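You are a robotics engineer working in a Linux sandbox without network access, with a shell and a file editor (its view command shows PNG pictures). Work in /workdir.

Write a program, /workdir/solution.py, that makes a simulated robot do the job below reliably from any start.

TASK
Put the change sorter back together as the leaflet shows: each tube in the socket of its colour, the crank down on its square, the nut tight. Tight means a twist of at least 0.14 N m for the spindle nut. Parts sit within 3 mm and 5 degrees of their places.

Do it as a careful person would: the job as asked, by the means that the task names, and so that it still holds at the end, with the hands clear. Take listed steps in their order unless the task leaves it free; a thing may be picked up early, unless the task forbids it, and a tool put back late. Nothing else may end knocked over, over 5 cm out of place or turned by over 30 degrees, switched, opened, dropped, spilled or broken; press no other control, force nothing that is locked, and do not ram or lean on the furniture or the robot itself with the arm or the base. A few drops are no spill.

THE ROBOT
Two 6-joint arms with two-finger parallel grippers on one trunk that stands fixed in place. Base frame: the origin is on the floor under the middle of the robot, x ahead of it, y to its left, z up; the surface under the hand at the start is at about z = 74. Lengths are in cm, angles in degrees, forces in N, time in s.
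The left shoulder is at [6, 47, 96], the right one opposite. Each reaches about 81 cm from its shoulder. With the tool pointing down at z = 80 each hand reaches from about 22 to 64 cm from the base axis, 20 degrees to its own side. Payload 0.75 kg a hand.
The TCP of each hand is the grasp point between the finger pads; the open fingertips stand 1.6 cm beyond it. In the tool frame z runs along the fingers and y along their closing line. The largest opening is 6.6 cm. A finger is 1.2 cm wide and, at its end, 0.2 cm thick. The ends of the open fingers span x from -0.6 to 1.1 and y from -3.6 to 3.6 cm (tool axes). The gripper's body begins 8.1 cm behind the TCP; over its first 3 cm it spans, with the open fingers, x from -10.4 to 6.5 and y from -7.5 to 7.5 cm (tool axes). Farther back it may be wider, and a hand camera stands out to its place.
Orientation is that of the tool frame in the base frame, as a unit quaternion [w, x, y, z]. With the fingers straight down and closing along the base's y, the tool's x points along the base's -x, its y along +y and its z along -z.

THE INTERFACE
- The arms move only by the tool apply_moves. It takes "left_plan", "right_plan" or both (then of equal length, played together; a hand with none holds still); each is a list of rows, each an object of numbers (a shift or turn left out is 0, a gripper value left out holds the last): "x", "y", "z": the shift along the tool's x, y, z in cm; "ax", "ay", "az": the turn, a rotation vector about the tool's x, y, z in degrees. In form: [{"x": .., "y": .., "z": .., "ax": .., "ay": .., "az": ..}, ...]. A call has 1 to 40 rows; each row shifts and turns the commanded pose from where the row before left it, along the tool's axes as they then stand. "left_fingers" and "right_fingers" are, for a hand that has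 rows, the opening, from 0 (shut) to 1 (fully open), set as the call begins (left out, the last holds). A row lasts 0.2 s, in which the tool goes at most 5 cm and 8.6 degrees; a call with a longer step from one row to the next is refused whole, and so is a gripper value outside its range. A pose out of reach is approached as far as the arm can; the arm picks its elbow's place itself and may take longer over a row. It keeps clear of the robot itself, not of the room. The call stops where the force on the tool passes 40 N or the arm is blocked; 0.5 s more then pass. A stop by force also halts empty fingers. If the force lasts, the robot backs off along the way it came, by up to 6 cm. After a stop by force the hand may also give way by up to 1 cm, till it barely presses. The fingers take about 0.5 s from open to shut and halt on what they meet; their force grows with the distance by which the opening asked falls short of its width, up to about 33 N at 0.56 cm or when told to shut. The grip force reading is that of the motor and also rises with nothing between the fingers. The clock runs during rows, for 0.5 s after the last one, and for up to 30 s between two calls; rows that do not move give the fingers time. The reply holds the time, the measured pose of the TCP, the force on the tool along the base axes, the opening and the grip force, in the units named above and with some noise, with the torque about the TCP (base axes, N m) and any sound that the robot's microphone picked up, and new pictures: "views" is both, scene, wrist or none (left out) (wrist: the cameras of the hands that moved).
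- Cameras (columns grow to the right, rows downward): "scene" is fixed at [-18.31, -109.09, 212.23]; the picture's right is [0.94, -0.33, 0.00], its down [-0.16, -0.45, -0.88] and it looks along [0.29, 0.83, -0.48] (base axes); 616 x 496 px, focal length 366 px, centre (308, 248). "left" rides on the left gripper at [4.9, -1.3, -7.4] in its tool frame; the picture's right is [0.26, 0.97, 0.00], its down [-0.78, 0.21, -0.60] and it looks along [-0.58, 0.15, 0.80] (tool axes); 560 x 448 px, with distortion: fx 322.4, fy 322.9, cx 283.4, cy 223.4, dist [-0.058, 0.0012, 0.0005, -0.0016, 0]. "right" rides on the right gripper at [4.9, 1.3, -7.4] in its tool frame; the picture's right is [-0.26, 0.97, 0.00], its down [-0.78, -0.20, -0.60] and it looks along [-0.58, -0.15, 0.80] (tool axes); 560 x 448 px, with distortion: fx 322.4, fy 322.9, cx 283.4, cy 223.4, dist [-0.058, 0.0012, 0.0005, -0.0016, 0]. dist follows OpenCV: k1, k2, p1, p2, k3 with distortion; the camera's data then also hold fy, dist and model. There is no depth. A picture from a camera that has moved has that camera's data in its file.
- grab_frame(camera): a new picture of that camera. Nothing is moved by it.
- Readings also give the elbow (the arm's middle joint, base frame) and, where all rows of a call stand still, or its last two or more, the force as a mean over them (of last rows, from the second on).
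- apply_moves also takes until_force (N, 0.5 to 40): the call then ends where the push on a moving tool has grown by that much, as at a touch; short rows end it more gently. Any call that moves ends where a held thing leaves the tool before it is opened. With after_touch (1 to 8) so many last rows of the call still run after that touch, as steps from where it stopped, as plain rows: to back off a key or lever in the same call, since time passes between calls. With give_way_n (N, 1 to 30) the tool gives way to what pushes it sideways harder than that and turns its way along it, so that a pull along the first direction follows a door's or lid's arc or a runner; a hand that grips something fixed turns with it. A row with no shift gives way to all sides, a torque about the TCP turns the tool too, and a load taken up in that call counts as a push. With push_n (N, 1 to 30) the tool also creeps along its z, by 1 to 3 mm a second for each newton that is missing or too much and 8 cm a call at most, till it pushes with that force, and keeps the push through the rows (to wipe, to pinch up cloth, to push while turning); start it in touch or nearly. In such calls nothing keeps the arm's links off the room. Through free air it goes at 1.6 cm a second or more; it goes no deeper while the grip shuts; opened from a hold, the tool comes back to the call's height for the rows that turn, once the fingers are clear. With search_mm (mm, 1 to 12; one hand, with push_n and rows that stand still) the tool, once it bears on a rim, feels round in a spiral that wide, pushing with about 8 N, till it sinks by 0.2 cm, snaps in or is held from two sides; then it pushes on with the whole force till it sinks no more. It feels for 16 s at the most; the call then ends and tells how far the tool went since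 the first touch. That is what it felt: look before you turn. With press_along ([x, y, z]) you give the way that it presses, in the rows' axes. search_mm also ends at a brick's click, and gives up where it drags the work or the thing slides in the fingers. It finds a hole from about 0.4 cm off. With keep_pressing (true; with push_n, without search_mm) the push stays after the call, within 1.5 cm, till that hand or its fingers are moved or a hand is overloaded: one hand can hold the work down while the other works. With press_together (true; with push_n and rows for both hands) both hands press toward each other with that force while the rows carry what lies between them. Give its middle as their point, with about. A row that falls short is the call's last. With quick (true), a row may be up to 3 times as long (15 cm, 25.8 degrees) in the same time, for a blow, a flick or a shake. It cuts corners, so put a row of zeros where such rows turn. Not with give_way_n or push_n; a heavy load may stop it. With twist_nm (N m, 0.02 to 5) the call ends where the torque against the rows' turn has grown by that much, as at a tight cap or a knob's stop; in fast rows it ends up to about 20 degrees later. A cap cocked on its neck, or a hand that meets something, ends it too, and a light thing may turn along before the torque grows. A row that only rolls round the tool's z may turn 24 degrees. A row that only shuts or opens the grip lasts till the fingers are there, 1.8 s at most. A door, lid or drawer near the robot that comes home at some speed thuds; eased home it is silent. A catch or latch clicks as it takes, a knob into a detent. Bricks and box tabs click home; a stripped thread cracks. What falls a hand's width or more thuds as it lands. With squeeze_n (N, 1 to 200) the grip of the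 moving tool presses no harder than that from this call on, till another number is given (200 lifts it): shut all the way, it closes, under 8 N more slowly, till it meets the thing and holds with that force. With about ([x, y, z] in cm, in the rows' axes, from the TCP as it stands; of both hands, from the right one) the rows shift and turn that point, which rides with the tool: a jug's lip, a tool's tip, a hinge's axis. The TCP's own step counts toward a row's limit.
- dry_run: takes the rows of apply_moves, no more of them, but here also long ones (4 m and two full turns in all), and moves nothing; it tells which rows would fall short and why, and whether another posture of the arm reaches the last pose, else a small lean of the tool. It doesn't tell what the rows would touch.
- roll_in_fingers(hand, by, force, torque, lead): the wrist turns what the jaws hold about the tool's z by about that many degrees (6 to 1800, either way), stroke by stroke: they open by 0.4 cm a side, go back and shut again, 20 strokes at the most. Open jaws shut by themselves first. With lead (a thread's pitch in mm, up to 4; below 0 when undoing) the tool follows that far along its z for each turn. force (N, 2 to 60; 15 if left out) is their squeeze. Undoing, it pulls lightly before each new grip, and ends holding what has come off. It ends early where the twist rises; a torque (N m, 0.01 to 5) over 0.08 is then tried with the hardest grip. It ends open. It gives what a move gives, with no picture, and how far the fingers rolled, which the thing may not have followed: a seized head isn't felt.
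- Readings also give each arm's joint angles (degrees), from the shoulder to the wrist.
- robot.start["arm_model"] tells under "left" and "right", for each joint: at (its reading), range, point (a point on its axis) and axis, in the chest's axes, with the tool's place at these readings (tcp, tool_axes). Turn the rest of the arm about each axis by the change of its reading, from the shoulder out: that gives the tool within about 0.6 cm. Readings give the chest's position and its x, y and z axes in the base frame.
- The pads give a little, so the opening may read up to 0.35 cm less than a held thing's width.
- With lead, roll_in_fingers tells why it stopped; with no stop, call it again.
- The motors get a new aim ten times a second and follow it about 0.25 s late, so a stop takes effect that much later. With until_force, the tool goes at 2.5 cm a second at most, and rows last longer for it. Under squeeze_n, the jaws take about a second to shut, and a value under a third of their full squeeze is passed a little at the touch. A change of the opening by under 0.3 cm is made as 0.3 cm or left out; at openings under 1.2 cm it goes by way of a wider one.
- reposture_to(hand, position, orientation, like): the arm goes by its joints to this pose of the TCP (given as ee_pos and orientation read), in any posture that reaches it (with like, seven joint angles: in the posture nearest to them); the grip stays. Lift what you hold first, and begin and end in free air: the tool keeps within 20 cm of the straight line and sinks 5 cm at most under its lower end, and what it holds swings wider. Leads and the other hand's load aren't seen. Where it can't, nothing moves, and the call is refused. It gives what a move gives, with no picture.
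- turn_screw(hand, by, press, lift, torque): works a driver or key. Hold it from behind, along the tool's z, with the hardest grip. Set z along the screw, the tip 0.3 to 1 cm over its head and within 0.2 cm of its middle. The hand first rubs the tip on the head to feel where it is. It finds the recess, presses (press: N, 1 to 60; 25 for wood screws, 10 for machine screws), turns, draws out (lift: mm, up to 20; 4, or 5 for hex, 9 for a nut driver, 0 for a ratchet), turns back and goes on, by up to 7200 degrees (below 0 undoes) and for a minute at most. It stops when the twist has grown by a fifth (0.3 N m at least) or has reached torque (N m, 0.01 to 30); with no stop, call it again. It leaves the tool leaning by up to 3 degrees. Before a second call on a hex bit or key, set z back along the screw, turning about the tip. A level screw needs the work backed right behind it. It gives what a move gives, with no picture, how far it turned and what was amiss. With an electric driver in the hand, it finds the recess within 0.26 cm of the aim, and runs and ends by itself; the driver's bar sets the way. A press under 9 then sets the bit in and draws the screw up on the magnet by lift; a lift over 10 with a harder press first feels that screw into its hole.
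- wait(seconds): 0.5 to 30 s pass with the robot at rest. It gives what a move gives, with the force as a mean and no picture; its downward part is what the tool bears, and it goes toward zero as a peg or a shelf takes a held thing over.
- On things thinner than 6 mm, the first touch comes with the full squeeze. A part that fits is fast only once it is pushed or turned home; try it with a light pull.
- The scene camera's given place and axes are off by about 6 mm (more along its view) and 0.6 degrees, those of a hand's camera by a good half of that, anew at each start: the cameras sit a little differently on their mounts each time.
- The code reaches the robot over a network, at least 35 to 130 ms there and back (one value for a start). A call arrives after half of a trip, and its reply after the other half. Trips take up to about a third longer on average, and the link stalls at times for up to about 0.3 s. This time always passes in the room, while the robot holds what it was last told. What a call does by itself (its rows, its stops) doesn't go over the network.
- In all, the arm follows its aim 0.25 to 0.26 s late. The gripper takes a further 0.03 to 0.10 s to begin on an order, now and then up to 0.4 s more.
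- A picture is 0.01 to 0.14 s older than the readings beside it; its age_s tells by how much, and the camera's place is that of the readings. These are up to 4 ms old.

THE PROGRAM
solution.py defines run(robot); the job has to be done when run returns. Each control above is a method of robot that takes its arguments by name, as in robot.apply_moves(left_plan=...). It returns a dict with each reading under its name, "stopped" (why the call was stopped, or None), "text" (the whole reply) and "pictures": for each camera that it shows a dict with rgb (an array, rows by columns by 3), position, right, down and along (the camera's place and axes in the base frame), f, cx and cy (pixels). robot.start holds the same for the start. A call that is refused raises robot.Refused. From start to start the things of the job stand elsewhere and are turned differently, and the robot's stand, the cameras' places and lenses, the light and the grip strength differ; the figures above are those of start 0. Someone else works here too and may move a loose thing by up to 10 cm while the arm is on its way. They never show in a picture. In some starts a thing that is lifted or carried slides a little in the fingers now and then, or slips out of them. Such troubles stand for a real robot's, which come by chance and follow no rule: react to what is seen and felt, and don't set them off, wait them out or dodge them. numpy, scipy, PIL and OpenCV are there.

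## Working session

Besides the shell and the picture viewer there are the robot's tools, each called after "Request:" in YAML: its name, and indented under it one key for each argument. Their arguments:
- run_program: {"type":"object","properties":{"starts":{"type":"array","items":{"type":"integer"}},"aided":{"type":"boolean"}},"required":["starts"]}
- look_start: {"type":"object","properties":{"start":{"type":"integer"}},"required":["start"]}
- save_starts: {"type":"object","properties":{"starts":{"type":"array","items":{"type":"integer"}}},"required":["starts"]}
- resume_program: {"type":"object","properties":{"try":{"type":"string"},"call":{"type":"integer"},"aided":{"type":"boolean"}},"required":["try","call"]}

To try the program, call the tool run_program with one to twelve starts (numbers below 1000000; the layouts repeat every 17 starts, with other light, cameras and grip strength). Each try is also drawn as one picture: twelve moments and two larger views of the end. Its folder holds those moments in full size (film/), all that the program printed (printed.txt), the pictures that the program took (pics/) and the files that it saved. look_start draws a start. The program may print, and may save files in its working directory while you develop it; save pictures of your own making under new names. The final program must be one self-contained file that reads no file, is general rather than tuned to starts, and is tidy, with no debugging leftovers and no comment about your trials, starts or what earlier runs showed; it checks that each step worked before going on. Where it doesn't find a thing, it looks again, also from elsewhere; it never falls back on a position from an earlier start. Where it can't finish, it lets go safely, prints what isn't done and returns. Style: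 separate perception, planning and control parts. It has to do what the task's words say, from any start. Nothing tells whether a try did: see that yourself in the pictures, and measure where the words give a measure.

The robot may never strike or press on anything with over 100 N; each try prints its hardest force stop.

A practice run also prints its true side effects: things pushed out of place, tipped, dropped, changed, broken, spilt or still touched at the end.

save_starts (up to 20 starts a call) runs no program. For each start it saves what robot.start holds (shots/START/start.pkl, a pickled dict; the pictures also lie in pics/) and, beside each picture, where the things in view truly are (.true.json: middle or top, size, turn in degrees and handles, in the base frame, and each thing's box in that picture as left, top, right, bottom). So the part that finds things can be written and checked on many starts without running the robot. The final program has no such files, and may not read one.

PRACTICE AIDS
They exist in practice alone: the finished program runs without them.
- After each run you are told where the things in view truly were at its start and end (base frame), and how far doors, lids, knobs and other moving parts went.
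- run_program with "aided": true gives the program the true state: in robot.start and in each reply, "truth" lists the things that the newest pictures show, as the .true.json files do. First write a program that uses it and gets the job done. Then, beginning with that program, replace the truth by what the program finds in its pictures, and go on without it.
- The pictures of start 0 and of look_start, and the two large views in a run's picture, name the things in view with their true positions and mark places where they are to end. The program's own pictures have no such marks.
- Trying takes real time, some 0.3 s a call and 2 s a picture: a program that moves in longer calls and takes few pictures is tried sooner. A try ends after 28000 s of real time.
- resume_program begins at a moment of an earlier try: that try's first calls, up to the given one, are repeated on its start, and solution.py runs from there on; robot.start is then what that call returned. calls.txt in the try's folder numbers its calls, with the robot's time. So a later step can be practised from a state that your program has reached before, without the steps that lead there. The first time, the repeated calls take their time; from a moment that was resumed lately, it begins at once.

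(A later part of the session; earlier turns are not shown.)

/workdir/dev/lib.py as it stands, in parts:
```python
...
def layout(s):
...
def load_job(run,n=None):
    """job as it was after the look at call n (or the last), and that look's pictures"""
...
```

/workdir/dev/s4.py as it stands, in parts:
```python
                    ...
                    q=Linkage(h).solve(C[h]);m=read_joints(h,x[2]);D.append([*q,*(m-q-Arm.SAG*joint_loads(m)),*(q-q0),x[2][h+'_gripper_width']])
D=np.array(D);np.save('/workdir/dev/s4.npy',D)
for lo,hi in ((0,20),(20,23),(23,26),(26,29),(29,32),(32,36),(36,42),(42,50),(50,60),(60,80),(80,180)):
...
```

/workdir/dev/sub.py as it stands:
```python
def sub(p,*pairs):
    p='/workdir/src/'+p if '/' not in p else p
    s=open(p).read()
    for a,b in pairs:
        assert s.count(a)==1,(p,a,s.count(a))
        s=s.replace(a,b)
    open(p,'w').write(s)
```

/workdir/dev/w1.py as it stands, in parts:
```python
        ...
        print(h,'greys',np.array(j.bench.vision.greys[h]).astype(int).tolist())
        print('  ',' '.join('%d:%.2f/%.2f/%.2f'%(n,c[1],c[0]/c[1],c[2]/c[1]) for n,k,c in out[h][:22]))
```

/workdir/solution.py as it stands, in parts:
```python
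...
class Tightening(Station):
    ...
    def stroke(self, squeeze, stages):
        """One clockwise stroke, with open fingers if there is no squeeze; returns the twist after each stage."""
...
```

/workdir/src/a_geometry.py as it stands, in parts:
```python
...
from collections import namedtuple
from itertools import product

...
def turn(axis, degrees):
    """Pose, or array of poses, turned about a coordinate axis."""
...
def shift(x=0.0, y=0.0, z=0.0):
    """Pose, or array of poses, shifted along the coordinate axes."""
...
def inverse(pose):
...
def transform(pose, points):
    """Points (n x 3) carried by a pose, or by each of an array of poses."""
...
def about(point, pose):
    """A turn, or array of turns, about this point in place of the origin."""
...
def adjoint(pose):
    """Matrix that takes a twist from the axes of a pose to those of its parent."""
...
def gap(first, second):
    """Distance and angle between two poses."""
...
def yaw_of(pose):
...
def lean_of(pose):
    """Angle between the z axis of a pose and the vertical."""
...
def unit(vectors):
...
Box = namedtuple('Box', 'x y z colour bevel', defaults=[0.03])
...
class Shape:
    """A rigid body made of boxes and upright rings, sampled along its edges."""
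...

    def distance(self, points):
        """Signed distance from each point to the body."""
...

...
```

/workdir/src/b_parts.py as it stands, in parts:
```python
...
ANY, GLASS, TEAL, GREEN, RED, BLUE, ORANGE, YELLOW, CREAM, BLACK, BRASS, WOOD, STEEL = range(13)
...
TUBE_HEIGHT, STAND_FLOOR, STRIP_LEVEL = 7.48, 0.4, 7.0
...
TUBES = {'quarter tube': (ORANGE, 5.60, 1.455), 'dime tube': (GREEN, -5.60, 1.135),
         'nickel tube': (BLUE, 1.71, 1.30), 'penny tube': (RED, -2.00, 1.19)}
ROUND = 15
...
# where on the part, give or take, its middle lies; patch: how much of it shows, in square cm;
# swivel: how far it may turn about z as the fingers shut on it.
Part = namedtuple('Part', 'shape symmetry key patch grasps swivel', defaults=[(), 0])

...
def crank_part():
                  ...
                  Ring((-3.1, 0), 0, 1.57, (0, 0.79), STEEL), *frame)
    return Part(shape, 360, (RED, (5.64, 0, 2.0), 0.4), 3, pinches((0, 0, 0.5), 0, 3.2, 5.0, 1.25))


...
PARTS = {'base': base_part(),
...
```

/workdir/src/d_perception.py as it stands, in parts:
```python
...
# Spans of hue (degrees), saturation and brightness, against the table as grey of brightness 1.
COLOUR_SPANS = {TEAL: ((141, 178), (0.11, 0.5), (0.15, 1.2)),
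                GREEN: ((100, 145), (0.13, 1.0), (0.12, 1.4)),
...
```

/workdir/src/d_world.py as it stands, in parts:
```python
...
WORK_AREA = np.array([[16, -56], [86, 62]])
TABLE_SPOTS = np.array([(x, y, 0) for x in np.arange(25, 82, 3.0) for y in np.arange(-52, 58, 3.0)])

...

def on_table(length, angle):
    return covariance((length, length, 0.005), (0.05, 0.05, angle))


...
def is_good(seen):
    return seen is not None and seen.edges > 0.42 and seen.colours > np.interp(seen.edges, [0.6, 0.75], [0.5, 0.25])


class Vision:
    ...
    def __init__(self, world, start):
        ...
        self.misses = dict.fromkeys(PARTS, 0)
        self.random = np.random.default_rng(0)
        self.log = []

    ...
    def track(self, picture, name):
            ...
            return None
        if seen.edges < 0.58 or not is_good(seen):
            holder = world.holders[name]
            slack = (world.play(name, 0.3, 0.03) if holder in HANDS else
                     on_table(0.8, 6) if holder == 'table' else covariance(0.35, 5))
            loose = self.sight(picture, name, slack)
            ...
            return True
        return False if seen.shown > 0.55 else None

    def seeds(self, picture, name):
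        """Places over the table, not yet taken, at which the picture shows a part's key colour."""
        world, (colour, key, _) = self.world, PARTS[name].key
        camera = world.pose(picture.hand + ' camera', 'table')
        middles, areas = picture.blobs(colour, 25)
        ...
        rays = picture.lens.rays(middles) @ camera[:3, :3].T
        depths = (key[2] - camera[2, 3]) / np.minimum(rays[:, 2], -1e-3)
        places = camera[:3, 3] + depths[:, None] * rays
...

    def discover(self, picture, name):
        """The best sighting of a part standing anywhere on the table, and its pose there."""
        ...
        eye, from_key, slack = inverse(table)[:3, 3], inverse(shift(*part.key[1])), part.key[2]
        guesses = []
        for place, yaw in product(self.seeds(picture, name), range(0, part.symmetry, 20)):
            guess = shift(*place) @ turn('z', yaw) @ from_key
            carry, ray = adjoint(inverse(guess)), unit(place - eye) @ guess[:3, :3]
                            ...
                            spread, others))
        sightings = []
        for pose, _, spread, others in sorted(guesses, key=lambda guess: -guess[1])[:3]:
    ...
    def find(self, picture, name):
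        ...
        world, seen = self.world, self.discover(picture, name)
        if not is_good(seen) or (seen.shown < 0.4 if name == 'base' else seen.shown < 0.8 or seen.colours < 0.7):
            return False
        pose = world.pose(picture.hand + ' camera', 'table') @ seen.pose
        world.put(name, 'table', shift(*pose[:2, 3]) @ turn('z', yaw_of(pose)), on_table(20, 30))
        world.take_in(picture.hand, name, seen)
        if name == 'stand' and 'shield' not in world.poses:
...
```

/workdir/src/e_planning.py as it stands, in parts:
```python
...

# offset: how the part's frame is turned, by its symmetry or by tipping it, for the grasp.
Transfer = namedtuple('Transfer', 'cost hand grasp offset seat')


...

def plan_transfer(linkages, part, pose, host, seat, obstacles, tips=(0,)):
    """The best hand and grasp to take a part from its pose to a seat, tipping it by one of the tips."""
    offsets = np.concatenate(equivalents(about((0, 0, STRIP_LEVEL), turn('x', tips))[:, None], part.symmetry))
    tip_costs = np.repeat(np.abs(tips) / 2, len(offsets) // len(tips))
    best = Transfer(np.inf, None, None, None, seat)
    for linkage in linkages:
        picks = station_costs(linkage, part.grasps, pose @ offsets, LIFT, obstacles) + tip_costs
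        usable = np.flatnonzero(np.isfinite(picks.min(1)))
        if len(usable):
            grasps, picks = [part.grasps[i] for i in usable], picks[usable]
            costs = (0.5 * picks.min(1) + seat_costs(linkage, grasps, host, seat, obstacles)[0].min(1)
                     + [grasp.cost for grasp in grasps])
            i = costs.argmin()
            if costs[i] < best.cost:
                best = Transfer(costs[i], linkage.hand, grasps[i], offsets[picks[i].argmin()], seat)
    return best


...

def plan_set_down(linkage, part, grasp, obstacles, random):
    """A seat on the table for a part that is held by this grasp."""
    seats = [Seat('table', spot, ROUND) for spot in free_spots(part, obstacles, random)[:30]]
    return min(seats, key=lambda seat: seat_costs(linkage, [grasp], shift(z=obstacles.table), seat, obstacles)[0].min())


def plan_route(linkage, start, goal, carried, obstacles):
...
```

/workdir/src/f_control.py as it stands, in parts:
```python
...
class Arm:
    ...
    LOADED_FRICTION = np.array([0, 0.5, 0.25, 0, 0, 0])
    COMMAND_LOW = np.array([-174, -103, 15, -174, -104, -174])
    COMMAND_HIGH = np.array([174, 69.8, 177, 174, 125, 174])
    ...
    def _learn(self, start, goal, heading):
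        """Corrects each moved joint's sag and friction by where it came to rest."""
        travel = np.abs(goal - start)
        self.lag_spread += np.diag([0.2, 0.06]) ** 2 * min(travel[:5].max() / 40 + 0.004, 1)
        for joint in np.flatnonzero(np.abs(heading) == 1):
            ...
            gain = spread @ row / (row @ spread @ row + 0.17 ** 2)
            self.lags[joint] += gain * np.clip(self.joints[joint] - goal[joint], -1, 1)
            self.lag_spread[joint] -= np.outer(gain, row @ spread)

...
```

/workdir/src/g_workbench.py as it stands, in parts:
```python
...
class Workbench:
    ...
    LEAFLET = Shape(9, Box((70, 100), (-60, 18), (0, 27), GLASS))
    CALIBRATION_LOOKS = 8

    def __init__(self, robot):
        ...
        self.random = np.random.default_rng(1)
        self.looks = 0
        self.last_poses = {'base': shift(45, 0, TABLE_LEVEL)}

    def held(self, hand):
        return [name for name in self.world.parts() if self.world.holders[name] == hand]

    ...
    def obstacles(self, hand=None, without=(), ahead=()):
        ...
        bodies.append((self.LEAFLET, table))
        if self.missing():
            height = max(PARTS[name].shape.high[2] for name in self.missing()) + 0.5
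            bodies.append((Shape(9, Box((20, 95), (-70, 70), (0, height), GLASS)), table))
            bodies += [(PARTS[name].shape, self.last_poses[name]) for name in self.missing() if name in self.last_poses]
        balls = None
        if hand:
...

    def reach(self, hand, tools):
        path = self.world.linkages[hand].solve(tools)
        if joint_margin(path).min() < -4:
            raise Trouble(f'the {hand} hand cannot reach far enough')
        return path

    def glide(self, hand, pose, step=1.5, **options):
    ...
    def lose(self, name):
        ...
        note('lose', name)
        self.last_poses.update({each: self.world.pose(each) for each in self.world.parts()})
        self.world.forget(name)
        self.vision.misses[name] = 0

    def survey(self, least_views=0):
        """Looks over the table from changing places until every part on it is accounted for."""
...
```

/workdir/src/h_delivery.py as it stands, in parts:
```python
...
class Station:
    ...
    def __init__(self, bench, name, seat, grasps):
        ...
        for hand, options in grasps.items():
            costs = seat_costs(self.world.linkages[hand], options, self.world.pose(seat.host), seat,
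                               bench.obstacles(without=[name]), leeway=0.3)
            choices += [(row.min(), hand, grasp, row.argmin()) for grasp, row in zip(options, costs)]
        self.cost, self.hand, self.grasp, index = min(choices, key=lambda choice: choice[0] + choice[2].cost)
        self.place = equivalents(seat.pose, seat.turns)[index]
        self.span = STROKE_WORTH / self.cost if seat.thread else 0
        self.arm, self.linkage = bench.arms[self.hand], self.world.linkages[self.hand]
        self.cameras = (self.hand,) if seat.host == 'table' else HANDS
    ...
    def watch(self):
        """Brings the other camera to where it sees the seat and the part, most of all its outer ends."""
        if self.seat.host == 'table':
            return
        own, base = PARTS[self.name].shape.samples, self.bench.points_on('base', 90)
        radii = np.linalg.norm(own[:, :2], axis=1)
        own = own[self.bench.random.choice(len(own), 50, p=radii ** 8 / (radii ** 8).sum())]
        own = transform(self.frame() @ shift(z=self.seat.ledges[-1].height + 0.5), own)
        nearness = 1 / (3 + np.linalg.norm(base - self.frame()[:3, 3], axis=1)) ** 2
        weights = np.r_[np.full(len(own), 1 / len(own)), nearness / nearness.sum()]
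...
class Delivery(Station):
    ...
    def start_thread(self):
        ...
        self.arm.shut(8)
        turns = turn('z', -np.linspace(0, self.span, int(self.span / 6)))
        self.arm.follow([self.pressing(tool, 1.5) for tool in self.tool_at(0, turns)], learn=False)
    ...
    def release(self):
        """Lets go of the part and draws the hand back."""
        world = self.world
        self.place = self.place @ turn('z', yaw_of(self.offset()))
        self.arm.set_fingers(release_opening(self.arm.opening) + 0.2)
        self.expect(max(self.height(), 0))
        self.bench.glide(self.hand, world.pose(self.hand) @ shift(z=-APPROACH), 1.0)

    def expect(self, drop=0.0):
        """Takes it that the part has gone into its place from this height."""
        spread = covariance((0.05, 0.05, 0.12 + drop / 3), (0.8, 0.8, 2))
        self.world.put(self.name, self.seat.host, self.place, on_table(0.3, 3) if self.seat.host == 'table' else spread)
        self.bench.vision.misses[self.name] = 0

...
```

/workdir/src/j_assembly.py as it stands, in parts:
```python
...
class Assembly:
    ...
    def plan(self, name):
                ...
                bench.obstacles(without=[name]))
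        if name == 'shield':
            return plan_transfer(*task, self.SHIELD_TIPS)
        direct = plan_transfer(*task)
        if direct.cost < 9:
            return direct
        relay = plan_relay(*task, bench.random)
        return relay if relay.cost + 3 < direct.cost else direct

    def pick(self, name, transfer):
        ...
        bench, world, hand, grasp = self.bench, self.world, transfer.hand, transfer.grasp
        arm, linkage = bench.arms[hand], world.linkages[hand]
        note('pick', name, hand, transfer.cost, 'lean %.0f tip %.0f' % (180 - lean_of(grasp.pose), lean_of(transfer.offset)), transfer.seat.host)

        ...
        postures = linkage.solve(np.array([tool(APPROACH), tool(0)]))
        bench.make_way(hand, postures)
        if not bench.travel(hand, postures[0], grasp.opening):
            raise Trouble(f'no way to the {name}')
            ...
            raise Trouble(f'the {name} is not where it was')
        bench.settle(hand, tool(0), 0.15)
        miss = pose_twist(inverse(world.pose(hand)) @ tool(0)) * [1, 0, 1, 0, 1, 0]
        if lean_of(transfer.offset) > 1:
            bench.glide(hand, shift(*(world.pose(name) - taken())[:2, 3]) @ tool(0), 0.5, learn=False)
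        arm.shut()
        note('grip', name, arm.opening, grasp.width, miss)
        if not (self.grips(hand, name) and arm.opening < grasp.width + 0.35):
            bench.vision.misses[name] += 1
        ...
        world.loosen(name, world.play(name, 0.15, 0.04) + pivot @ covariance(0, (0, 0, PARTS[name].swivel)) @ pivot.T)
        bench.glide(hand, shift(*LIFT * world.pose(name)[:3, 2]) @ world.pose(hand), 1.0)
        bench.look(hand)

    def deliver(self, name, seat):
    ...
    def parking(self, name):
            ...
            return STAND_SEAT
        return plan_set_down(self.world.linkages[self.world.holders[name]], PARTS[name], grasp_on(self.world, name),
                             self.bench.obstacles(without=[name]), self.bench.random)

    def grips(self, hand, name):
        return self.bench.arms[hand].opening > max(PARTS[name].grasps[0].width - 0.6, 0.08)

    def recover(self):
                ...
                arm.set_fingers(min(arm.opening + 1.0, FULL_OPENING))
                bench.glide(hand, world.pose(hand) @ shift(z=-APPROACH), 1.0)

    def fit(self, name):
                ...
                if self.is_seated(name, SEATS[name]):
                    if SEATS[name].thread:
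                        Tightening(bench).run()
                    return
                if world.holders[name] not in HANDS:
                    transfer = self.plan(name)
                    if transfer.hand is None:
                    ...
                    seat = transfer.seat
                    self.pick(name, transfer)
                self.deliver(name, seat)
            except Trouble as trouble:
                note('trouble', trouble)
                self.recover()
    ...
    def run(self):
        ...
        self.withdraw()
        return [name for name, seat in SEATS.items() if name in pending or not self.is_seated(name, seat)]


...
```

```bash
cd /workdir; cat > /tmp/p2.py <<'E'
import sys;sys.path.insert(0,'/workdir/dev')
from sub import sub
sub('f_control.py',
('''        travel = np.abs(goal - start)
        self.lag_spread''','''        travel, miss, stretch = np.abs(goal - start), self.joints - goal, self.nominal.stretch(goal)
        # A nearly straight arm stops short of stretching out, which tells nothing about its joints.
        miss -= np.interp(goal[2], [40, 55], [1, 0]) * (miss @ stretch) * stretch
        self.lag_spread'''),
("            self.lags[joint] += gain * np.clip(self.joints[joint] - goal[joint], -1, 1)\n",
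 "            self.lags[joint] = np.clip(self.lags[joint] + gain * np.clip(miss[joint], -1, 1), -self.MOST_LAG, self.MOST_LAG)\n"),
("    COMMAND_LOW =","    MOST_LAG = np.array([1.0, 0.4])\n    COMMAND_LOW ="),
)
sub('g_workbench.py',
('''            bodies.append((Shape(9, Box((20, 95), (-70, 70), (0, height), GLASS)), table))
            bodies += [(PARTS[name].shape, self.last_poses[name]) for name in self.missing() if name in self.last_poses]
''','''            bodies.append((Shape(9, Box((17, 95), (-70, 70), (0, height), GLASS)), table))
            bodies += [(Shape(9, Box(*zip(PARTS[name].shape.low, PARTS[name].shape.high), GLASS)), pose)
                       for name, pose in self.vision.last_poses.items() if name in self.missing()]
'''),
("        self.last_poses = {'base': shift(45, 0, TABLE_LEVEL)}\n",""),
('''    def reach(self, hand, tools):
        path = self.world.linkages[hand].solve(tools)
        if joint_margin(path).min() < -4:
            raise Trouble(f'the {hand} hand cannot reach far enough')
        return path
''','''    def reach(self, hand, tools, tolerance=0.4):
        """Joint angles that bring a tool this near to each of the poses."""
        linkage = self.world.linkages[hand]
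        path = np.clip(linkage.solve(tools, JOINT_LOW[2]), JOINT_LOW - 4, JOINT_HIGH + 1)
        if np.linalg.norm((linkage.tool(path) - tools)[..., :3, 3], axis=-1).max() > tolerance:
            raise Trouble(f'the {hand} hand cannot reach far enough')
        return path

    def back_off(self, hand):
        """Draws a hand back along its fingers, or as nearly so as it can."""
        tools = self.world.pose(hand) @ shift(z=-np.arange(1, APPROACH + 0.1))
        self.arms[hand].follow(self.reach(hand, tools, np.inf))
'''),
('''        self.last_poses.update({each: self.world.pose(each) for each in self.world.parts()})
        self.world.forget(name)
''','''        poses = {each: self.world.pose(each) for each in self.world.parts()}
        self.world.forget(name)
        self.vision.last_poses.update({each: pose for each, pose in poses.items() if not self.world.knows(each)})
'''))
s=open('/workdir/src/g_workbench.py').read()
s=s[:s.index('    def survey(')]+'''    def coverage(self, picture, spots):
        """How well, from 0 to 1, a picture would show a part that stood on each of the spots."""
        camera = self.world.pose(picture.hand + ' camera')
        local = transform(inverse(camera), np.array([spots, spots + [0, 0, 5]]))
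        ranges = np.linalg.norm(local[0], axis=1)
        return (picture.lens.sees(local, picture.cover, 25).all(0) * np.minimum(45 / ranges, 1) ** 2
                * (camera[2, 3] - spots[:, 2] > 0.66 * ranges) * ~self.obstacles().hides(spots, camera[:3, 3]))

    def survey(self, least_views=0):
        """Looks over the table from changing places until every part on it is accounted for."""
        world = self.world
        spots = TABLE_SPOTS + [0, 0, TABLE_LEVEL + 1.5]
        spots = spots[self.LEAFLET.distance(TABLE_SPOTS) > 0]
        coverage = np.zeros(len(spots))
        for count in range(self.SURVEY_VIEWS):
            for name in world.parts():
                if self.vision.misses[name] >= 2 and world.holders[name] == 'table':
                    self.lose(name)
            if count >= least_views and not self.missing():
                return
            weights = 0.3 ** coverage
            for name, pose in self.vision.last_poses.items():
                if name in self.missing():
                    weights = np.where(np.linalg.norm(spots[:, :2] - pose[:2, 3], axis=1) < 14,
                                       13 * 0.3 ** coverage, weights)
            shares = {hand: weights * np.interp(spots[:, 1] * SIDE[hand], [-16, 0], [1e-6, 1]) for hand in HANDS}
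            if count % 3 == 0:
                hand = max(HANDS, key=lambda hand: shares[hand].sum() / (5 if self.held(hand) else 1))
                self.rest(OTHER_HAND[hand])
            self.view(hand, spots, shares[hand], SURVEY_VIEW, opening=FULL_OPENING - 1.2 * (count % 2))
            self.look(hand)
            coverage += self.coverage(self.pictures[0], spots) + 0.15 * shares[hand] / shares[hand].max()
        raise Defeat('not found: ' + ', '.join(self.missing()))
'''
s=s.replace("    CALIBRATION_LOOKS = 8\n","    CALIBRATION_LOOKS, SURVEY_VIEWS = 8, 30\n")
open('/workdir/src/g_workbench.py','w').write(s)
sub('d_perception.py',("TEAL: ((141, 178), (0.11, 0.5), (0.15, 1.2))","TEAL: ((120, 185), (0.08, 0.5), (0.12, 1.2))"))
sub('d_world.py',
("np.arange(25, 82, 3.0)","np.arange(19, 83, 3.0)"),
('''    return seen is not None and seen.edges > 0.42 and seen.colours > np.interp(seen.edges, [0.6, 0.75], [0.5, 0.25])
''','''    return seen is not None and seen.edges > 0.42 and seen.colours > np.interp(seen.edges, [0.45, 0.6], [0.5, 0.25])


def is_bad(seen):
    return seen.shown > 0.55 and (seen.edges < 0.4 or (seen.edges < 0.55 and seen.colours < 0.25))
'''),
("        self.random = np.random.default_rng(0)\n","        self.last_poses = {'base': shift(45, 0, TABLE_LEVEL)}\n        self.fitted = set()\n        self.random = np.random.default_rng(0)\n"),
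("        if seen.edges < 0.58 or not is_good(seen):\n","        if name not in self.fitted and (seen.edges < 0.58 or not is_good(seen)):\n"),
("        return False if seen.shown > 0.55 else None\n","        return False if is_bad(seen) else None\n"),
('''        guesses = []
        for place, yaw in product(self.seeds(picture, name), range(0, part.symmetry, 20)):
''','''        starts, guesses = list(product(self.seeds(picture, name), range(0, part.symmetry, 20))), []
        if name in self.last_poses:
            last = self.last_poses[name]
            starts.append((np.r_[transform(last, np.array([part.key[1]]))[0, :2], part.key[1][2]], yaw_of(last)))
        for place, yaw in starts:
'''),
("        if not is_good(seen) or (seen.shown < 0.4 if name == 'base' else seen.shown < 0.8 or seen.colours < 0.7):\n",
 "        shown, colours = (0.4, 0.5) if name == 'base' else (0.8, 0.7)\n        if not is_good(seen) or seen.shown < shown or seen.colours < colours:\n"),
)
sub('h_delivery.py',
('''            costs = seat_costs(self.world.linkages[hand], options, self.world.pose(seat.host), seat,
                               bench.obstacles(without=[name]), leeway=0.3)
            choices += [(row.min(), hand, grasp, row.argmin()) for grasp, row in zip(options, costs)]
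        self.cost, self.hand, self.grasp, index = min(choices, key=lambda choice: choice[0] + choice[2].cost)
        self.place = equivalents(seat.pose, seat.turns)[index]
        self.span = STROKE_WORTH / self.cost if seat.thread else 0
''','''            costs, spans = seat_costs(self.world.linkages[hand], options, self.world.pose(seat.host), seat,
                                      bench.obstacles(without=[name]), leeway=0.3)
            choices += [(costs[i, j], hand, options[i], spans[i, j], j) for i, j in enumerate(costs.argmin(1))]
        self.cost, self.hand, self.grasp, self.span, index = min(choices, key=lambda choice: choice[0] + choice[2].cost)
        self.place = equivalents(seat.pose, seat.turns)[index]
'''),
("        world = self.world\n        self.place = self.place @ turn","        self.place = self.place @ turn"),
("        self.bench.glide(self.hand, world.pose(self.hand) @ shift(z=-APPROACH), 1.0)\n","        self.bench.back_off(self.hand)\n"),
("int(self.span / 6)","int(self.span / 4)"),
)
sub('j_assembly.py',
("        bench.settle(hand, tool(0), 0.15)\n","        bench.settle(hand, tool(1.0), 0.15, tries=2)\n        bench.glide(hand, tool(0), 0.4, learn=False)\n"),
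("                bench.glide(hand, world.pose(hand) @ shift(z=-APPROACH), 1.0)\n","                bench.back_off(hand)\n"),
('''                    if SEATS[name].thread:
                        Tightening(bench).run()
                    return
''','''                    if SEATS[name].thread:
                        Tightening(bench).run()
                    bench.vision.fitted.add(name)
                    return
'''),
("        return [name for name, seat in SEATS.items() if name in pending or not self.is_seated(name, seat)]",
 "        return [name for name, seat in SEATS.items()\n                if name in pending or self.bench.vision.misses[name] > 2 or not self.is_seated(name, seat)]"),
)
sub('e_planning.py',
('''    seats = [Seat('table', spot, ROUND) for spot in free_spots(part, obstacles, random)[:30]]
    return min(seats, key=lambda seat: seat_costs(linkage, [grasp], shift(z=obstacles.table), seat, obstacles)[0].min())
''','''    seats = [Seat('table', spot, ROUND) for spot in free_spots(part, obstacles, random)[:30]]
    return min(seats, default=None,
               key=lambda seat: seat_costs(linkage, [grasp], shift(z=obstacles.table), seat, obstacles)[0].min())
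'''))
E
python3 /tmp/p2.py && cat > src/i_tightening.py <<'E'


# =============================================================================
# Control: running the nut down and tightening it
# =============================================================================

class Tightening(Station):
    """Turns the nut in strokes about the spindle. The pads slip on it, so that the squeeze limits the twist."""

    LIGHT_SQUEEZE, FIRM_SQUEEZES = 3, (15, 24, 24, HARDEST, HARDEST, HARDEST, HARDEST)
    WANTED_TWIST, LEAST_TWIST = 0.28, 0.2       # N m, over what the arm's friction gives
    OPENING, HEADROOM = 4.2, 0.1
    ROUNDS = 40

    def __init__(self, bench):
        super().__init__(bench, 'nut', SEATS['nut'], dict.fromkeys(HANDS, PARTS['nut'].grasps))
        if np.isinf(self.cost):
            raise Defeat('no hand can turn the nut')
        self.stages = np.linspace(0, self.span, int(self.span / 25) + 2)[1:]
        self.advance = THREAD_PITCH * self.span / 360
        self.idle_twists = None

    def remaining(self):
        """How far the nut still has to go down."""
        return self.height() + self.seat.thread

    def tools(self, angles, lift=0.0):
        """Poses of the tool round the nut, at these angles of the stroke."""
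        return self.tool_at(self.height() + self.HEADROOM + lift, turn('z', -np.asarray(angles)))

    def look(self, slide):
        """Looks at the nut, which may have gone down that far, and the crank, which turns freely."""
        self.world.loosen('nut', covariance((0, 0, slide), 0))
        self.world.loosen('disc', covariance(0, (0, 0, 3)))
        super().look(slide)
        if self.bench.vision.misses['nut'] >= 2:
            raise Trouble('the nut is not on the spindle')

    def approach(self):
        """Brings the open fingers round the nut."""
        bench = self.bench
        bench.make_way(self.hand, self.ahead())
        if not bench.travel(self.hand, self.linkage.solve(self.tools(0) @ shift(z=-APPROACH)), self.OPENING):
            raise Trouble('no way to the nut')
        self.watch()
        self.look(0.2)
        bench.glide(self.hand, self.tools(0) @ shift(z=-2.5))
        self.look(0.1)
        bench.glide(self.hand, self.tools(0), 0.8, learn=False)

    def sweep(self, end, lift=0.0, **options):
        """Swings the hand about the spindle to this angle of the stroke; tells if nothing stopped it."""
        start = self.span / 2 - yaw_of(self.grip() @ inverse(self.tools(self.span / 2))
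                                       @ self.world.pose(self.hand) @ inverse(self.grip()))
        step = np.interp(180 - lean_of(self.grip()), [0, 45], [7.5, 5])
        angles = np.linspace(start, end, int(abs(end - start) / step) + 2)[1:]
        path = self.bench.reach(self.hand, self.tools(angles, lift * (angles != end)))
        try:
            self.arm.follow(path, **options)
        except Trouble:
            return False
        return True

    def take_hold(self, squeeze):
        """Shuts the fingers at the start of the stroke, until they are found to be on the nut."""
        for _ in range(3):
            if gap(self.world.pose(self.hand), self.tools(0))[0] > 0.25:
                self.bench.glide(self.hand, self.tools(0), learn=False)
            self.arm.shut(squeeze)
            if -0.35 < self.arm.opening - self.grasp.width < 0.15:
                return
            note('missed nut', self.arm.opening)
            self.arm.set_fingers(self.OPENING)
            self.bench.glide(self.hand, self.tools(0, 1.5), 0.5)
            self.look(0.2)
        raise Trouble('the fingers miss the nut')

    def swing_back(self):
        """Opens the fingers and takes them back to the start of the stroke."""
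        self.arm.set_fingers(self.OPENING)
        if not self.sweep(0, 0.25):
            note('swing back stopped')
            self.look(0.2)
            self.sweep(0, 0.25)

    def light_strokes(self, count):
        """Runs the nut down, with a look after every second stroke and after any that went amiss."""
        for index in range(count):
            self.take_hold(self.LIGHT_SQUEEZE)
            held = self.sweep(self.span, learn=False, relax=False) and self.arm.opening > self.grasp.width - 0.35
            self.swing_back()
            if not held:
                note('stroke amiss')
            if not held or (count - index) % 2:
                self.look(0.1)

    def firm_stroke(self, squeeze):
        """One stroke, which ends once its twist is enough; returns that twist."""
        if self.idle_twists is None:
            self.idle_twists = []
            for angle in self.stages:
                self.sweep(angle, learn=False, relax=False)
                self.idle_twists.append(self.arm.twist())
            self.swing_back()
        self.take_hold(squeeze)
        twist = 0
        for angle, idle in zip(self.stages, self.idle_twists):
            if twist >= self.WANTED_TWIST or not self.sweep(angle, learn=False, relax=False):
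                break
            twist = max(twist, self.arm.twist() - idle)
            note('twists', squeeze, self.arm.twist() - idle, idle)
        self.swing_back()
        self.look(0.15)
        return twist

    def run(self):
        """Runs the nut down with a light squeeze, and squeezes harder each time it goes no further."""
        self.approach()
        twists, free = [], True
        for _ in range(self.ROUNDS):
            before = self.remaining()
            if free:
                strokes = int(np.clip(before / self.advance + 1.5, 1, 400 / self.span))
                self.light_strokes(strokes)
                free = self.remaining() > 0.02 and before - self.remaining() > 0.3 * strokes * self.advance
            else:
                twists.append(self.firm_stroke(self.FIRM_SQUEEZES[len(twists)]))
                if self.remaining() > 0.1 and twists[-1] < self.LEAST_TWIST:
                    twists, free = [], True
            note('strokes', free, self.remaining(), np.array(twists))
            if sum(twist >= self.WANTED_TWIST for twist in twists) >= 2 or len(twists) == len(self.FIRM_SQUEEZES):
                break
        self.bench.back_off(self.hand)
        if self.remaining() > 0.2 or max(twists, default=0) < self.LEAST_TWIST:
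            raise Trouble('the nut is not tight')
E
grep -n "parking\|last_poses" src/*.py
```

```text
src/d_world.py:167:        self.last_poses = {'base': shift(45, 0, TABLE_LEVEL)}
src/d_world.py:271:        if name in self.last_poses:
src/d_world.py:272:            last = self.last_poses[name]
src/g_workbench.py:37:                       for name, pose in self.vision.last_poses.items() if name in self.missing()]
src/g_workbench.py:148:        self.vision.last_poses.update({each: pose for each, pose in poses.items() if not self.world.knows(each)})
src/g_workbench.py:172:            for name, pose in self.vision.last_poses.items():
src/j_assembly.py:92:            delivery = Delivery(self.bench, name, self.parking(name))
src/j_assembly.py:118:    def parking(self, name):
src/j_assembly.py:170:                        self.deliver(name, self.parking(name))
```

```bash
cd /workdir; cat > /tmp/p3.py <<'E'
import sys;sys.path.insert(0,'/workdir/dev')
from sub import sub
sub('a_geometry.py',
("from itertools import product","from itertools import permutations, product"),
('''    def distance(self, points):''','''    def resting(self, angles):
        """Poses of the body on a floor at z = 0, rolled about x by each of the angles."""
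        poses = turn('x', angles)
        return shift(z=-transform(poses, self.edges[:, :3])[..., 2].min(-1)) @ poses

    def distance(self, points):'''))
sub('b_parts.py',
("""# swivel: how far it may turn about z as the fingers shut on it.
Part = namedtuple('Part', 'shape symmetry key patch grasps swivel', defaults=[(), 0])""",
"""# swivel: how far it may turn about z as the fingers shut on it; falls: the turns about x at which it
# may lie after a fall.
Part = namedtuple('Part', 'shape symmetry key patch grasps swivel falls', defaults=[(), 0, ()])"""),
("    return Part(shape, 360, (RED, (5.64, 0, 2.0), 0.4), 3, pinches((0, 0, 0.5), 0, 3.2, 5.0, 1.25))",
"""    grasps = pinches((0, 0, 0.5), 0, 3.2, 5.0, 1.25) + pinches((5.64, 0, 2.1), 90, 1.38, 3.2, 1.0, 20, 70)
    return Part(shape, 360, (RED, (5.64, 0, 2.0), 0.4), 3, grasps, falls=(90, -90, 111, -111))"""))
sub('d_world.py',
('''def on_table(length, angle):
    return covariance((length, length, 0.005), (0.05, 0.05, angle))
''','''def on_table(length, angle, pose=np.eye(4)):
    """Covariance of a part at this pose that may slide and turn on the table."""
    tilt = 3 if has_fallen(pose) else 0.05
    carry = np.kron(np.eye(2), pose[:3, :3].T)
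    return carry @ covariance((length, length, tilt / 20), (tilt, tilt, angle)) @ carry.T


def has_fallen(pose):
    return lean_of(pose) > 50


def lying_poses(part):
    """The poses, upright first, in which a part may lie on the table."""
    return np.array([np.eye(4), *part.shape.resting(part.falls)])
'''),
("on_table(0.8, 6) if holder == 'table'","on_table(0.8, 6, world.poses[name]) if holder == 'table'"),
('''    def seeds(self, picture, name):
        """Places over the table, not yet taken, at which the picture shows a part's key colour."""
        world, (colour, key, _) = self.world, PARTS[name].key
''','''    def seeds(self, picture, name, level):
        """Places at this level over the table, not yet taken, at which the picture shows a part's key colour."""
        world, colour = self.world, PARTS[name].key[0]
'''),
("depths = (key[2] - camera[2, 3])","depths = (level - camera[2, 3])"),
)
s=open('/workdir/src/d_world.py').read()
a=s.index('    def discover(');b=s.index('        sightings = []')
s=s[:a]+'''    def guesses(self, picture, name):
        """Poses on the table near which a part may be; one that was lost may have fallen over, or not moved."""
        part, last = PARTS[name], self.last_poses.get(name)
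        for rest in lying_poses(part)[:1 if last is None else None]:
            key = transform(rest, np.array([part.key[1]]))[0]
            yaws = range(0, 360 if has_fallen(rest) else part.symmetry, 20)
            for place, yaw in product(self.seeds(picture, name, key[2]), yaws):
                yield shift(*place) @ turn('z', yaw) @ shift(*-key) @ rest
        if last is not None:
            yield upright(last)

    def discover(self, picture, name):
        """The best sighting of a part anywhere on the table."""
        part, camera = PARTS[name], picture.hand + ' camera'
        table, table_doubt = self.world.pose('table', camera), self.world.doubt('table', camera)
        key, slack, guesses = shift(*part.key[1]), part.key[2], []
        for guess in self.guesses(picture, name):
            carry, ray = adjoint(inverse(guess)), unit(inverse(table @ guess @ key)[:3, 3])
            free = carry @ table_doubt @ carry.T + on_table(30, 9, guess)
            across = (np.eye(3) - np.outer(ray, ray)) @ adjoint(inverse(key))[:3] / slack
            spread = np.linalg.inv(np.linalg.inv(free) + across.T @ across)
            others = self.others(picture, name, table @ guess)
            guesses.append((*seek_outline(part.shape, table @ guess, spread, picture, others, self.random),
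                            spread, others))
'''+s[b:]
open('/workdir/src/d_world.py','w').write(s)
sub('d_world.py',
("        world.put(name, 'table', shift(*pose[:2, 3]) @ turn('z', yaw_of(pose)), on_table(20, 30))\n",
 "        pose = min(upright(pose) @ lying_poses(PARTS[name]), key=lambda rest: gap(rest, pose)[1])\n        world.put(name, 'table', pose, on_table(20, 30, pose))\n"),
("def has_fallen(pose):","def upright(pose):\n    \"\"\"The pose stood upright at z = 0.\"\"\"\n    return shift(*pose[:2, 3]) @ turn('z', yaw_of(pose))\n\n\ndef has_fallen(pose):"))

sub('e_planning.py',
("""# offset: how the part's frame is turned, by its symmetry or by tipping it, for the grasp.
Transfer = namedtuple('Transfer', 'cost hand grasp offset seat')
""","""# offset: how the part's frame is turned, by its symmetry or by tipping it, for the grasp;
# passing: a pose in the air, and the transfer by which the other hand takes the part on from there.
Transfer = namedtuple('Transfer', 'cost hand grasp offset seat passing', defaults=[None] * 5)
NO_TRANSFER = Transfer(np.inf)
"""),
('''def plan_transfer(linkages, part, pose, host, seat, obstacles, tips=(0,)):
    """The best hand and grasp to take a part from its pose to a seat, tipping it by one of the tips."""
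    offsets = np.concatenate(equivalents(about((0, 0, STRIP_LEVEL), turn('x', tips))[:, None], part.symmetry))
    tip_costs = np.repeat(np.abs(tips) / 2, len(offsets) // len(tips))
    best = Transfer(np.inf, None, None, None, seat)
    for linkage in linkages:
        picks = station_costs(linkage, part.grasps, pose @ offsets, LIFT, obstacles) + tip_costs
        usable = np.flatnonzero(np.isfinite(picks.min(1)))
        if len(usable):
            grasps, picks = [part.grasps[i] for i in usable], picks[usable]
            costs = (0.5 * picks.min(1) + seat_costs(linkage, grasps, host, seat, obstacles)[0].min(1)
                     + [grasp.cost for grasp in grasps])
            i = costs.argmin()
            if costs[i] < best.cost:
                best = Transfer(costs[i], linkage.hand, grasps[i], offsets[picks[i].argmin()], seat)
    return best
''','''def cheapest(transfers):
    return min([NO_TRANSFER, *transfers], key=lambda transfer: transfer.cost)


def plan_picks(linkage, part, pose, obstacles, tips=(0,)):
    """The ways, best first, in which a hand can pick a part up, tipping it by one of the tips."""
    offsets = np.concatenate(equivalents(about((0, 0, STRIP_LEVEL), turn('x', tips))[:, None], part.symmetry))
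    costs = station_costs(linkage, part.grasps, pose @ offsets, LIFT, obstacles) + lean_of(offsets) / 2
    picks = [Transfer(row.min() / 2 + grasp.cost, linkage.hand, grasp, offsets[row.argmin()])
             for grasp, row in zip(part.grasps, costs) if np.isfinite(row.min())]
    return sorted(picks, key=lambda pick: pick.cost)


def plan_transfer(linkages, part, pose, host, seat, obstacles, tips=(0,)):
    """The best hand and grasp to take a part from its pose to a seat."""
    transfers = []
    for linkage in linkages:
        picks = plan_picks(linkage, part, pose, obstacles, tips)
        if picks:
            costs = seat_costs(linkage, [pick.grasp for pick in picks], host, seat, obstacles)[0].min(1)
            transfers += [pick._replace(cost=pick.cost + cost, seat=seat) for pick, cost in zip(picks, costs)]
    return cheapest(transfers)


def hand_gaps(first, second):
    """The gap that two hands leave between them, for each first (rows) and each second grasp (columns)."""
    balls = hand_balls(3.0, coarse=True)
    these, those = (transform(np.array([grasp.pose for grasp in grasps]), balls[:, :3]) for grasps in (first, second))
    return np.array([(np.linalg.norm(those[:, :, None] - centres, axis=3) - balls[:, 3:] - balls[:, 3]).min((1, 2))
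                     for centres in these])


def plan_passing(linkages, part, pose, host, seat, obstacles, tips=(0,)):
    """A transfer in which one hand picks a part up and passes it to the other."""
    meetings = np.concatenate([equivalents(shift(x, y, obstacles.table + 17), ROUND)
                               for x, y in product((24, 30), (-8, 0, 8))])
    transfers = []
    for giver, taker in permutations(linkages):
        picks = plan_picks(giver, part, pose, obstacles, tips)[:60]
        ends = seat_costs(taker, part.grasps, host, seat, obstacles)[0].min(1) + [grasp.cost for grasp in part.grasps]
        if not picks:
            continue
        gives, takes = [pick.grasp for pick in picks], [part.grasps[i] for i in np.argsort(ends)[:60]]
        totals = ((station_costs(giver, gives, meetings, 0) + [[pick.cost] for pick in picks])[:, None]
                  + station_costs(taker, takes, meetings, LIFT) + np.sort(ends)[:60, None]
                  + np.where(hand_gaps(gives, takes) > 3.0, 0, np.inf)[..., None])
        for i, j, k in zip(*np.unravel_index(np.argsort(totals, None)[:300], totals.shape)):
            held = giver.solve(meetings[k] @ gives[i].pose)
            beside = Obstacles(obstacles.table, obstacles.bodies, giver.balls(held, hand_balls(0, coarse=True)))
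            coming = taker.solve(meetings[k] @ takes[j].pose @ shift(z=-APPROACH))
            if (beside.arm_clearance(taker, coming, hand_balls(takes[j].opening)) > OPEN_ROOM + 0.4
                    and obstacles.clearance(transform(meetings[k], part.shape.samples), 0) > OPEN_ROOM + 0.6):
                second = Transfer(0, taker.hand, takes[j], np.eye(4), seat)
                transfers.append(picks[i]._replace(cost=totals[i, j, k], seat=seat, passing=(meetings[k], second)))
                break
    return cheapest(transfers)
'''),
("""    best = Transfer(np.inf, None, None, None, seat)
    for i in np.argsort(totals.min(1))[:8]:""","""    best = NO_TRANSFER
    for i in np.argsort(totals.min(1))[:8]:"""),
('''def plan_set_down(''','''def plan_righting(linkages, part, pose, obstacles, random):
    """A transfer that sets a fallen part down upright or, if it is squat, so nearly that it drops onto its foot."""
    spots = np.concatenate(equivalents(free_spots(part, obstacles, random)[:12, None], 30))
    stances = part.shape.resting([0, 20, -20, 35, -35] if part.shape.high[2] < 4 else [0])
    places, transfers = np.concatenate([spots @ stance for stance in stances]), []
    for linkage in linkages:
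        for pick in plan_picks(linkage, part, pose, obstacles):
            costs = station_costs(linkage, [pick.grasp], shift(z=obstacles.table) @ places, LIFT, obstacles, True)[0]
            costs += pick.cost + lean_of(places) / 15
            transfers.append(pick._replace(cost=costs.min(), seat=Seat('table', places[costs.argmin()], 360)))
    return cheapest(transfers)


def plan_set_down('''))
sub('h_delivery.py',
('''        spread = covariance((0.05, 0.05, 0.12 + drop / 3), (0.8, 0.8, 2))
        self.world.put(self.name, self.seat.host, self.place, on_table(0.3, 3) if self.seat.host == 'table' else spread)
''','''        if self.seat.host == 'table':
            tilt = lean_of(self.place)
            self.world.put(self.name, 'table', upright(self.place), on_table(0.3 + tilt / 50, 3 + tilt / 5))
        else:
            self.world.put(self.name, self.seat.host, self.place,
                           covariance((0.05, 0.05, 0.12 + drop / 3), (0.8, 0.8, 2)))
'''))
sub('g_workbench.py',
("        if self.missing():\n            height","        if self.missing() and self.wary:\n            height"),
("        self.looks = 0\n","        self.looks = 0\n        self.wary = True        # whether to keep above wherever a missing part might stand\n"))
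sub('j_assembly.py',
('''        if name == 'shield':
            return plan_transfer(*task, self.SHIELD_TIPS)
        direct = plan_transfer(*task)
''','''        if name == 'shield':
            direct = plan_transfer(*task, self.SHIELD_TIPS)
            return direct if direct.cost < 25 else cheapest([direct, plan_passing(*task, self.SHIELD_TIPS)])
        if has_fallen(world.pose(name)):
            return plan_righting(*task[:3], task[-1], bench.random)
        direct = plan_transfer(*task)
'''),
('''        arm, linkage = bench.arms[hand], world.linkages[hand]
''','''        arm, linkage, holder = bench.arms[hand], world.linkages[hand], world.holders[name]
        tipped = lean_of(transfer.offset) > 1
'''),
("""        bench.make_way(hand, postures)
        if not bench.travel(hand, postures[0], grasp.opening):""","""        if holder not in HANDS:
            bench.make_way(hand, postures)
        if not bench.travel(hand, postures[0], grasp.opening, holder not in HANDS):"""),
("        if lean_of(transfer.offset) > 1:\n            bench.glide","        if tipped:\n            bench.glide"),
("        if not (self.grips(hand, name) and arm.opening < grasp.width + 0.35):","        if not max(grasp.width - 0.6, 0.08) < arm.opening < grasp.width + 0.35:"),
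("""        bench.glide(hand, shift(*LIFT * world.pose(name)[:3, 2]) @ world.pose(hand), 1.0)
        bench.look(hand)
""","""        if holder in HANDS:
            bench.arms[holder].set_fingers(grasp.opening)
            bench.back_off(holder)
        else:
            lift = world.pose(name) @ shift(z=LIFT) @ inverse(world.pose(name)) if tipped else shift(z=LIFT)
            bench.glide(hand, lift @ world.pose(hand), 1.0)
        bench.look(hand)

    def pass_on(self, name, meeting, transfer):
        \"\"\"Holds a part out at this pose, where the other hand takes it.\"\"\"
        giver = self.world.holders[name]
        if not self.bench.travel(giver, self.world.linkages[giver].solve(meeting @ self.world.pose(giver, name))):
            raise Trouble(f'no way to pass the {name} on')
        self.bench.look(giver)
        self.pick(name, transfer)
"""),
("""        return plan_set_down(self.world.linkages[self.world.holders[name]], PARTS[name], grasp_on(self.world, name),
                             self.bench.obstacles(without=[name]), self.bench.random)
""","""        seat = plan_set_down(self.world.linkages[self.world.holders[name]], PARTS[name], grasp_on(self.world, name),
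                             self.bench.obstacles(without=[name]), self.bench.random)
        if seat is None:
            raise Trouble(f'no room to set the {name} down')
        return seat
"""),
("max(PARTS[name].grasps[0].width - 0.6, 0.08)","max(min(grasp.width for grasp in PARTS[name].grasps) - 0.6, 0.08)"),
("""                    self.pick(name, transfer)
                self.deliver""","""                    self.pick(name, transfer)
                    if transfer.passing:
                        self.pass_on(name, *transfer.passing)
                self.deliver"""),
("""        for _ in range(3):
            try:
                self.recover()""","""        self.bench.wary = False
        for _ in range(3):
            try:
                self.recover()"""),
)
E
python3 /tmp/p3.py && cat > dev/t_new.py <<'E'
from lib import *
LK=[Linkage(h) for h in HANDS];rng=np.random.default_rng(0)
def gl(g): return 'x%.1f lean%.0f w%.1f'%(g.pose[0,3],180-lean_of(g.pose),g.width)
for s in (1,6,8):
    W=layout(s);W.pop('leaflet',None)
    for n in TUBES: W[n]=W['base']@SEATS[n].pose
    ob=Obstacles(74,[(PARTS[k].shape,T) for k,T in W.items() if k!='shield']+[(Workbench.LEAFLET,shift(z=74))]);t=time.time()
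    p=plan_passing(LK,PARTS['shield'],W['shield'],W['base'],SEATS['shield'],ob,Assembly.SHIELD_TIPS)
    print(s,p.cost,p.hand,time.time()-t)
    if p.hand: print('  ',gl(p.grasp),'tip',lean_of(p.offset),p.passing[0][:3,3],yaw_of(p.passing[0]),gl(p.passing[1].grasp))
W=layout(11);ob=Obstacles(74,[(PARTS[k].shape,W[k]) for k in('base','nut','stand')]+[(Workbench.LEAFLET,shift(z=74))])
for r in lying_poses(PARTS['crank'])[1:]:
    o=[]
    for xy in ((38,-14),(50,-30)):
      for yaw in range(0,360,60):
        t=time.time();p=plan_righting(LK,PARTS['crank'],shift(*xy,74)@turn('z',yaw)@r,ob,rng)
        o.append('%s%.0f/%.0f'%(p.hand[0],p.cost-20,lean_of(p.seat.pose)) if p.hand else '--')
    print(lean_of(r),r[2,3].round(2),*o,time.time()-t)
E
python3 dev/t_new.py
```

```text
1 9.75618577449822 left 1.4305574893951416
   x-5.8 lean45 w0.4 tip 0.0 [30. -8. 91.] -90.00000000000001 x0.3 lean30 w0.4
6 11.485160540945856 left 2.304797410964966
   x4.2 lean10 w0.4 tip 6.000000000000026 [30.  8. 91.] 90.0 x-2.3 lean50 w0.4
8 14.86706837875959 left 1.0286366939544678
   x4.4 lean35 w0.4 tip 24.000000000000004 [24. -8. 91.] 90.0 x-4.3 lean20 w0.4
90.0 1.6 r3/0 r5/0 -- l3/0 r2/0 r8/20 r3/0 r10/20 r9/20 r3/0 r3/0 r7/0 0.24524283409118652
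90.0 1.6 -- r3/0 r5/0 r3/0 r2/0 r8/20 r8/20 r3/0 r8/20 r3/0 r7/0 r11/20 0.02724289894104004
111.0 1.77 r6/20 r10/20 -- l7/20 r6/20 -- r6/20 -- -- r7/20 r7/20 -- 0.00535130500793457
111.0 1.77 -- l7/20 r10/20 r7/20 r6/20 -- -- r6/20 -- r7/20 -- -- 0.004633188247680664
```

```bash
cd /workdir; cat > /tmp/p4.py <<'E'
import sys;sys.path.insert(0,'/workdir/dev')
from sub import sub
sub('b_parts.py',
("""    grasps = pinches((0, 0, 0.5), 0, 3.2, 5.0, 1.25) + pinches((5.64, 0, 2.1), 90, 1.38, 3.2, 1.0, 20, 70)
""","""    # Those by the knob and by the plate's faces are for a crank that lies on its side.
    grasps = pinches((0, 0, 0.5), 0, 3.2, 5.0, 1.25) + pinches((5.64, 0, 2.1), 90, 1.38, 3.2, 1.0, 20, 70)
    grasps += [grasp._replace(pose=turn('x', side * 90) @ grasp.pose) for side in (-1, 1)
               for grasp in pinches((0, side * 0.39, 1.1), 0, 0.78, 2.8, 0.9, 20)]
"""))
sub('e_planning.py',("[0, 20, -20, 35, -35]","[0, 20, -20, 35, -35, 50, -50]"))
E
python3 /tmp/p4.py; sed -i 's/for s in (1,6,8):/for s in ():/; s/o.append(.%s%.0f\/%.0f.%(p.hand\[0\],p.cost-20,lean_of(p.seat.pose))/o.append("%s%.0f\/%.0f%s"%(p.hand[0],p.cost-20,lean_of(p.seat.pose),"k" if p.grasp.width>1 else "f")/' dev/t_new.py; python3 dev/t_new.py
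cat > dev/t_find.py <<'E'
from lib import *
run=sys.argv[1];name=sys.argv[2]
for n in sys.argv[3:]:
    j,pics=load_job(run,int(n));v=j.bench.vision;w=j.world
    if name in w.poses: w.forget(name)
    v.last_poses[name]=shift(20,60,74)
    for p in pics:
        t=time.time();s=v.discover(p,name);f=v.find(p,name)
        print(n,p.hand,None if s is None else '%.2f/%.2f/%.2f'%s[3:],f,(w.pose(name)[:3,3],yaw_of(w.pose(name)).round(),lean_of(w.pose(name)).round()) if f else '','%.1fs'%(time.time()-t))
        if f: w.forget(name)
E
python3 dev/t_find.py 031_start62 crank 264 266 268 270 272 278 280 282 284 286 288; grep -n "lose" runs/031_start6[34]*/log.txt
```

```text
90.0 1.6 r3/0k r3/35f r3/35f l3/0k r2/0k r3/35f r3/0k r4/35f r3/35f r3/0k r3/0k r3/35f 1.113520860671997
90.0 1.6 r3/35f r3/0k r3/35f r3/35f r2/0k r3/35f r3/35f r3/0k r3/35f r3/0k r4/35f r3/35f 0.6864781379699707
111.0 1.77 r3/35f r3/35f r4/35f r4/35f r3/35f r4/35f r3/35f r4/35f r4/35f r3/35f r4/35f r4/35f 0.26493310928344727
111.0 1.77 r3/35f r4/35f r3/35f r3/35f r3/35f r4/35f r3/35f r3/35f r3/35f r3/35f r4/35f r4/35f 0.4686276912689209
264 right None False  0.0s
266 right 1.00/0.63/0.99 True (array([ 40.41, -13.61,  75.6 ]), np.float64(24.0), np.float64(112.0)) 1.6s
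268 right 1.00/0.58/0.98 True (array([ 40.44, -13.57,  75.63]), np.float64(24.0), np.float64(112.0)) 3.2s
270 right 1.00/0.57/0.99 True (array([ 40.4 , -13.63,  75.58]), np.float64(24.0), np.float64(111.0)) 3.2s
272 left None False  0.0s
278 left None False  0.0s
280 right 0.15/0.58/0.90 False  3.0s
282 right 0.96/0.31/0.50 False  3.9s
284 right 1.00/0.52/0.99 True (array([ 40.45, -13.59,  75.59]), np.float64(24.0), np.float64(112.0)) 1.7s
286 left 0.76/0.03/0.00 False  0.0s
288 left None False  0.0s
runs/031_start63/log.txt:53:155  350 lose base
runs/031_start64/log.txt:10: 40   91 lose base
runs/031_start64/log.txt:69:174  409 lose bowl
runs/031_start64/log.txt:113:290  676 lose base
```

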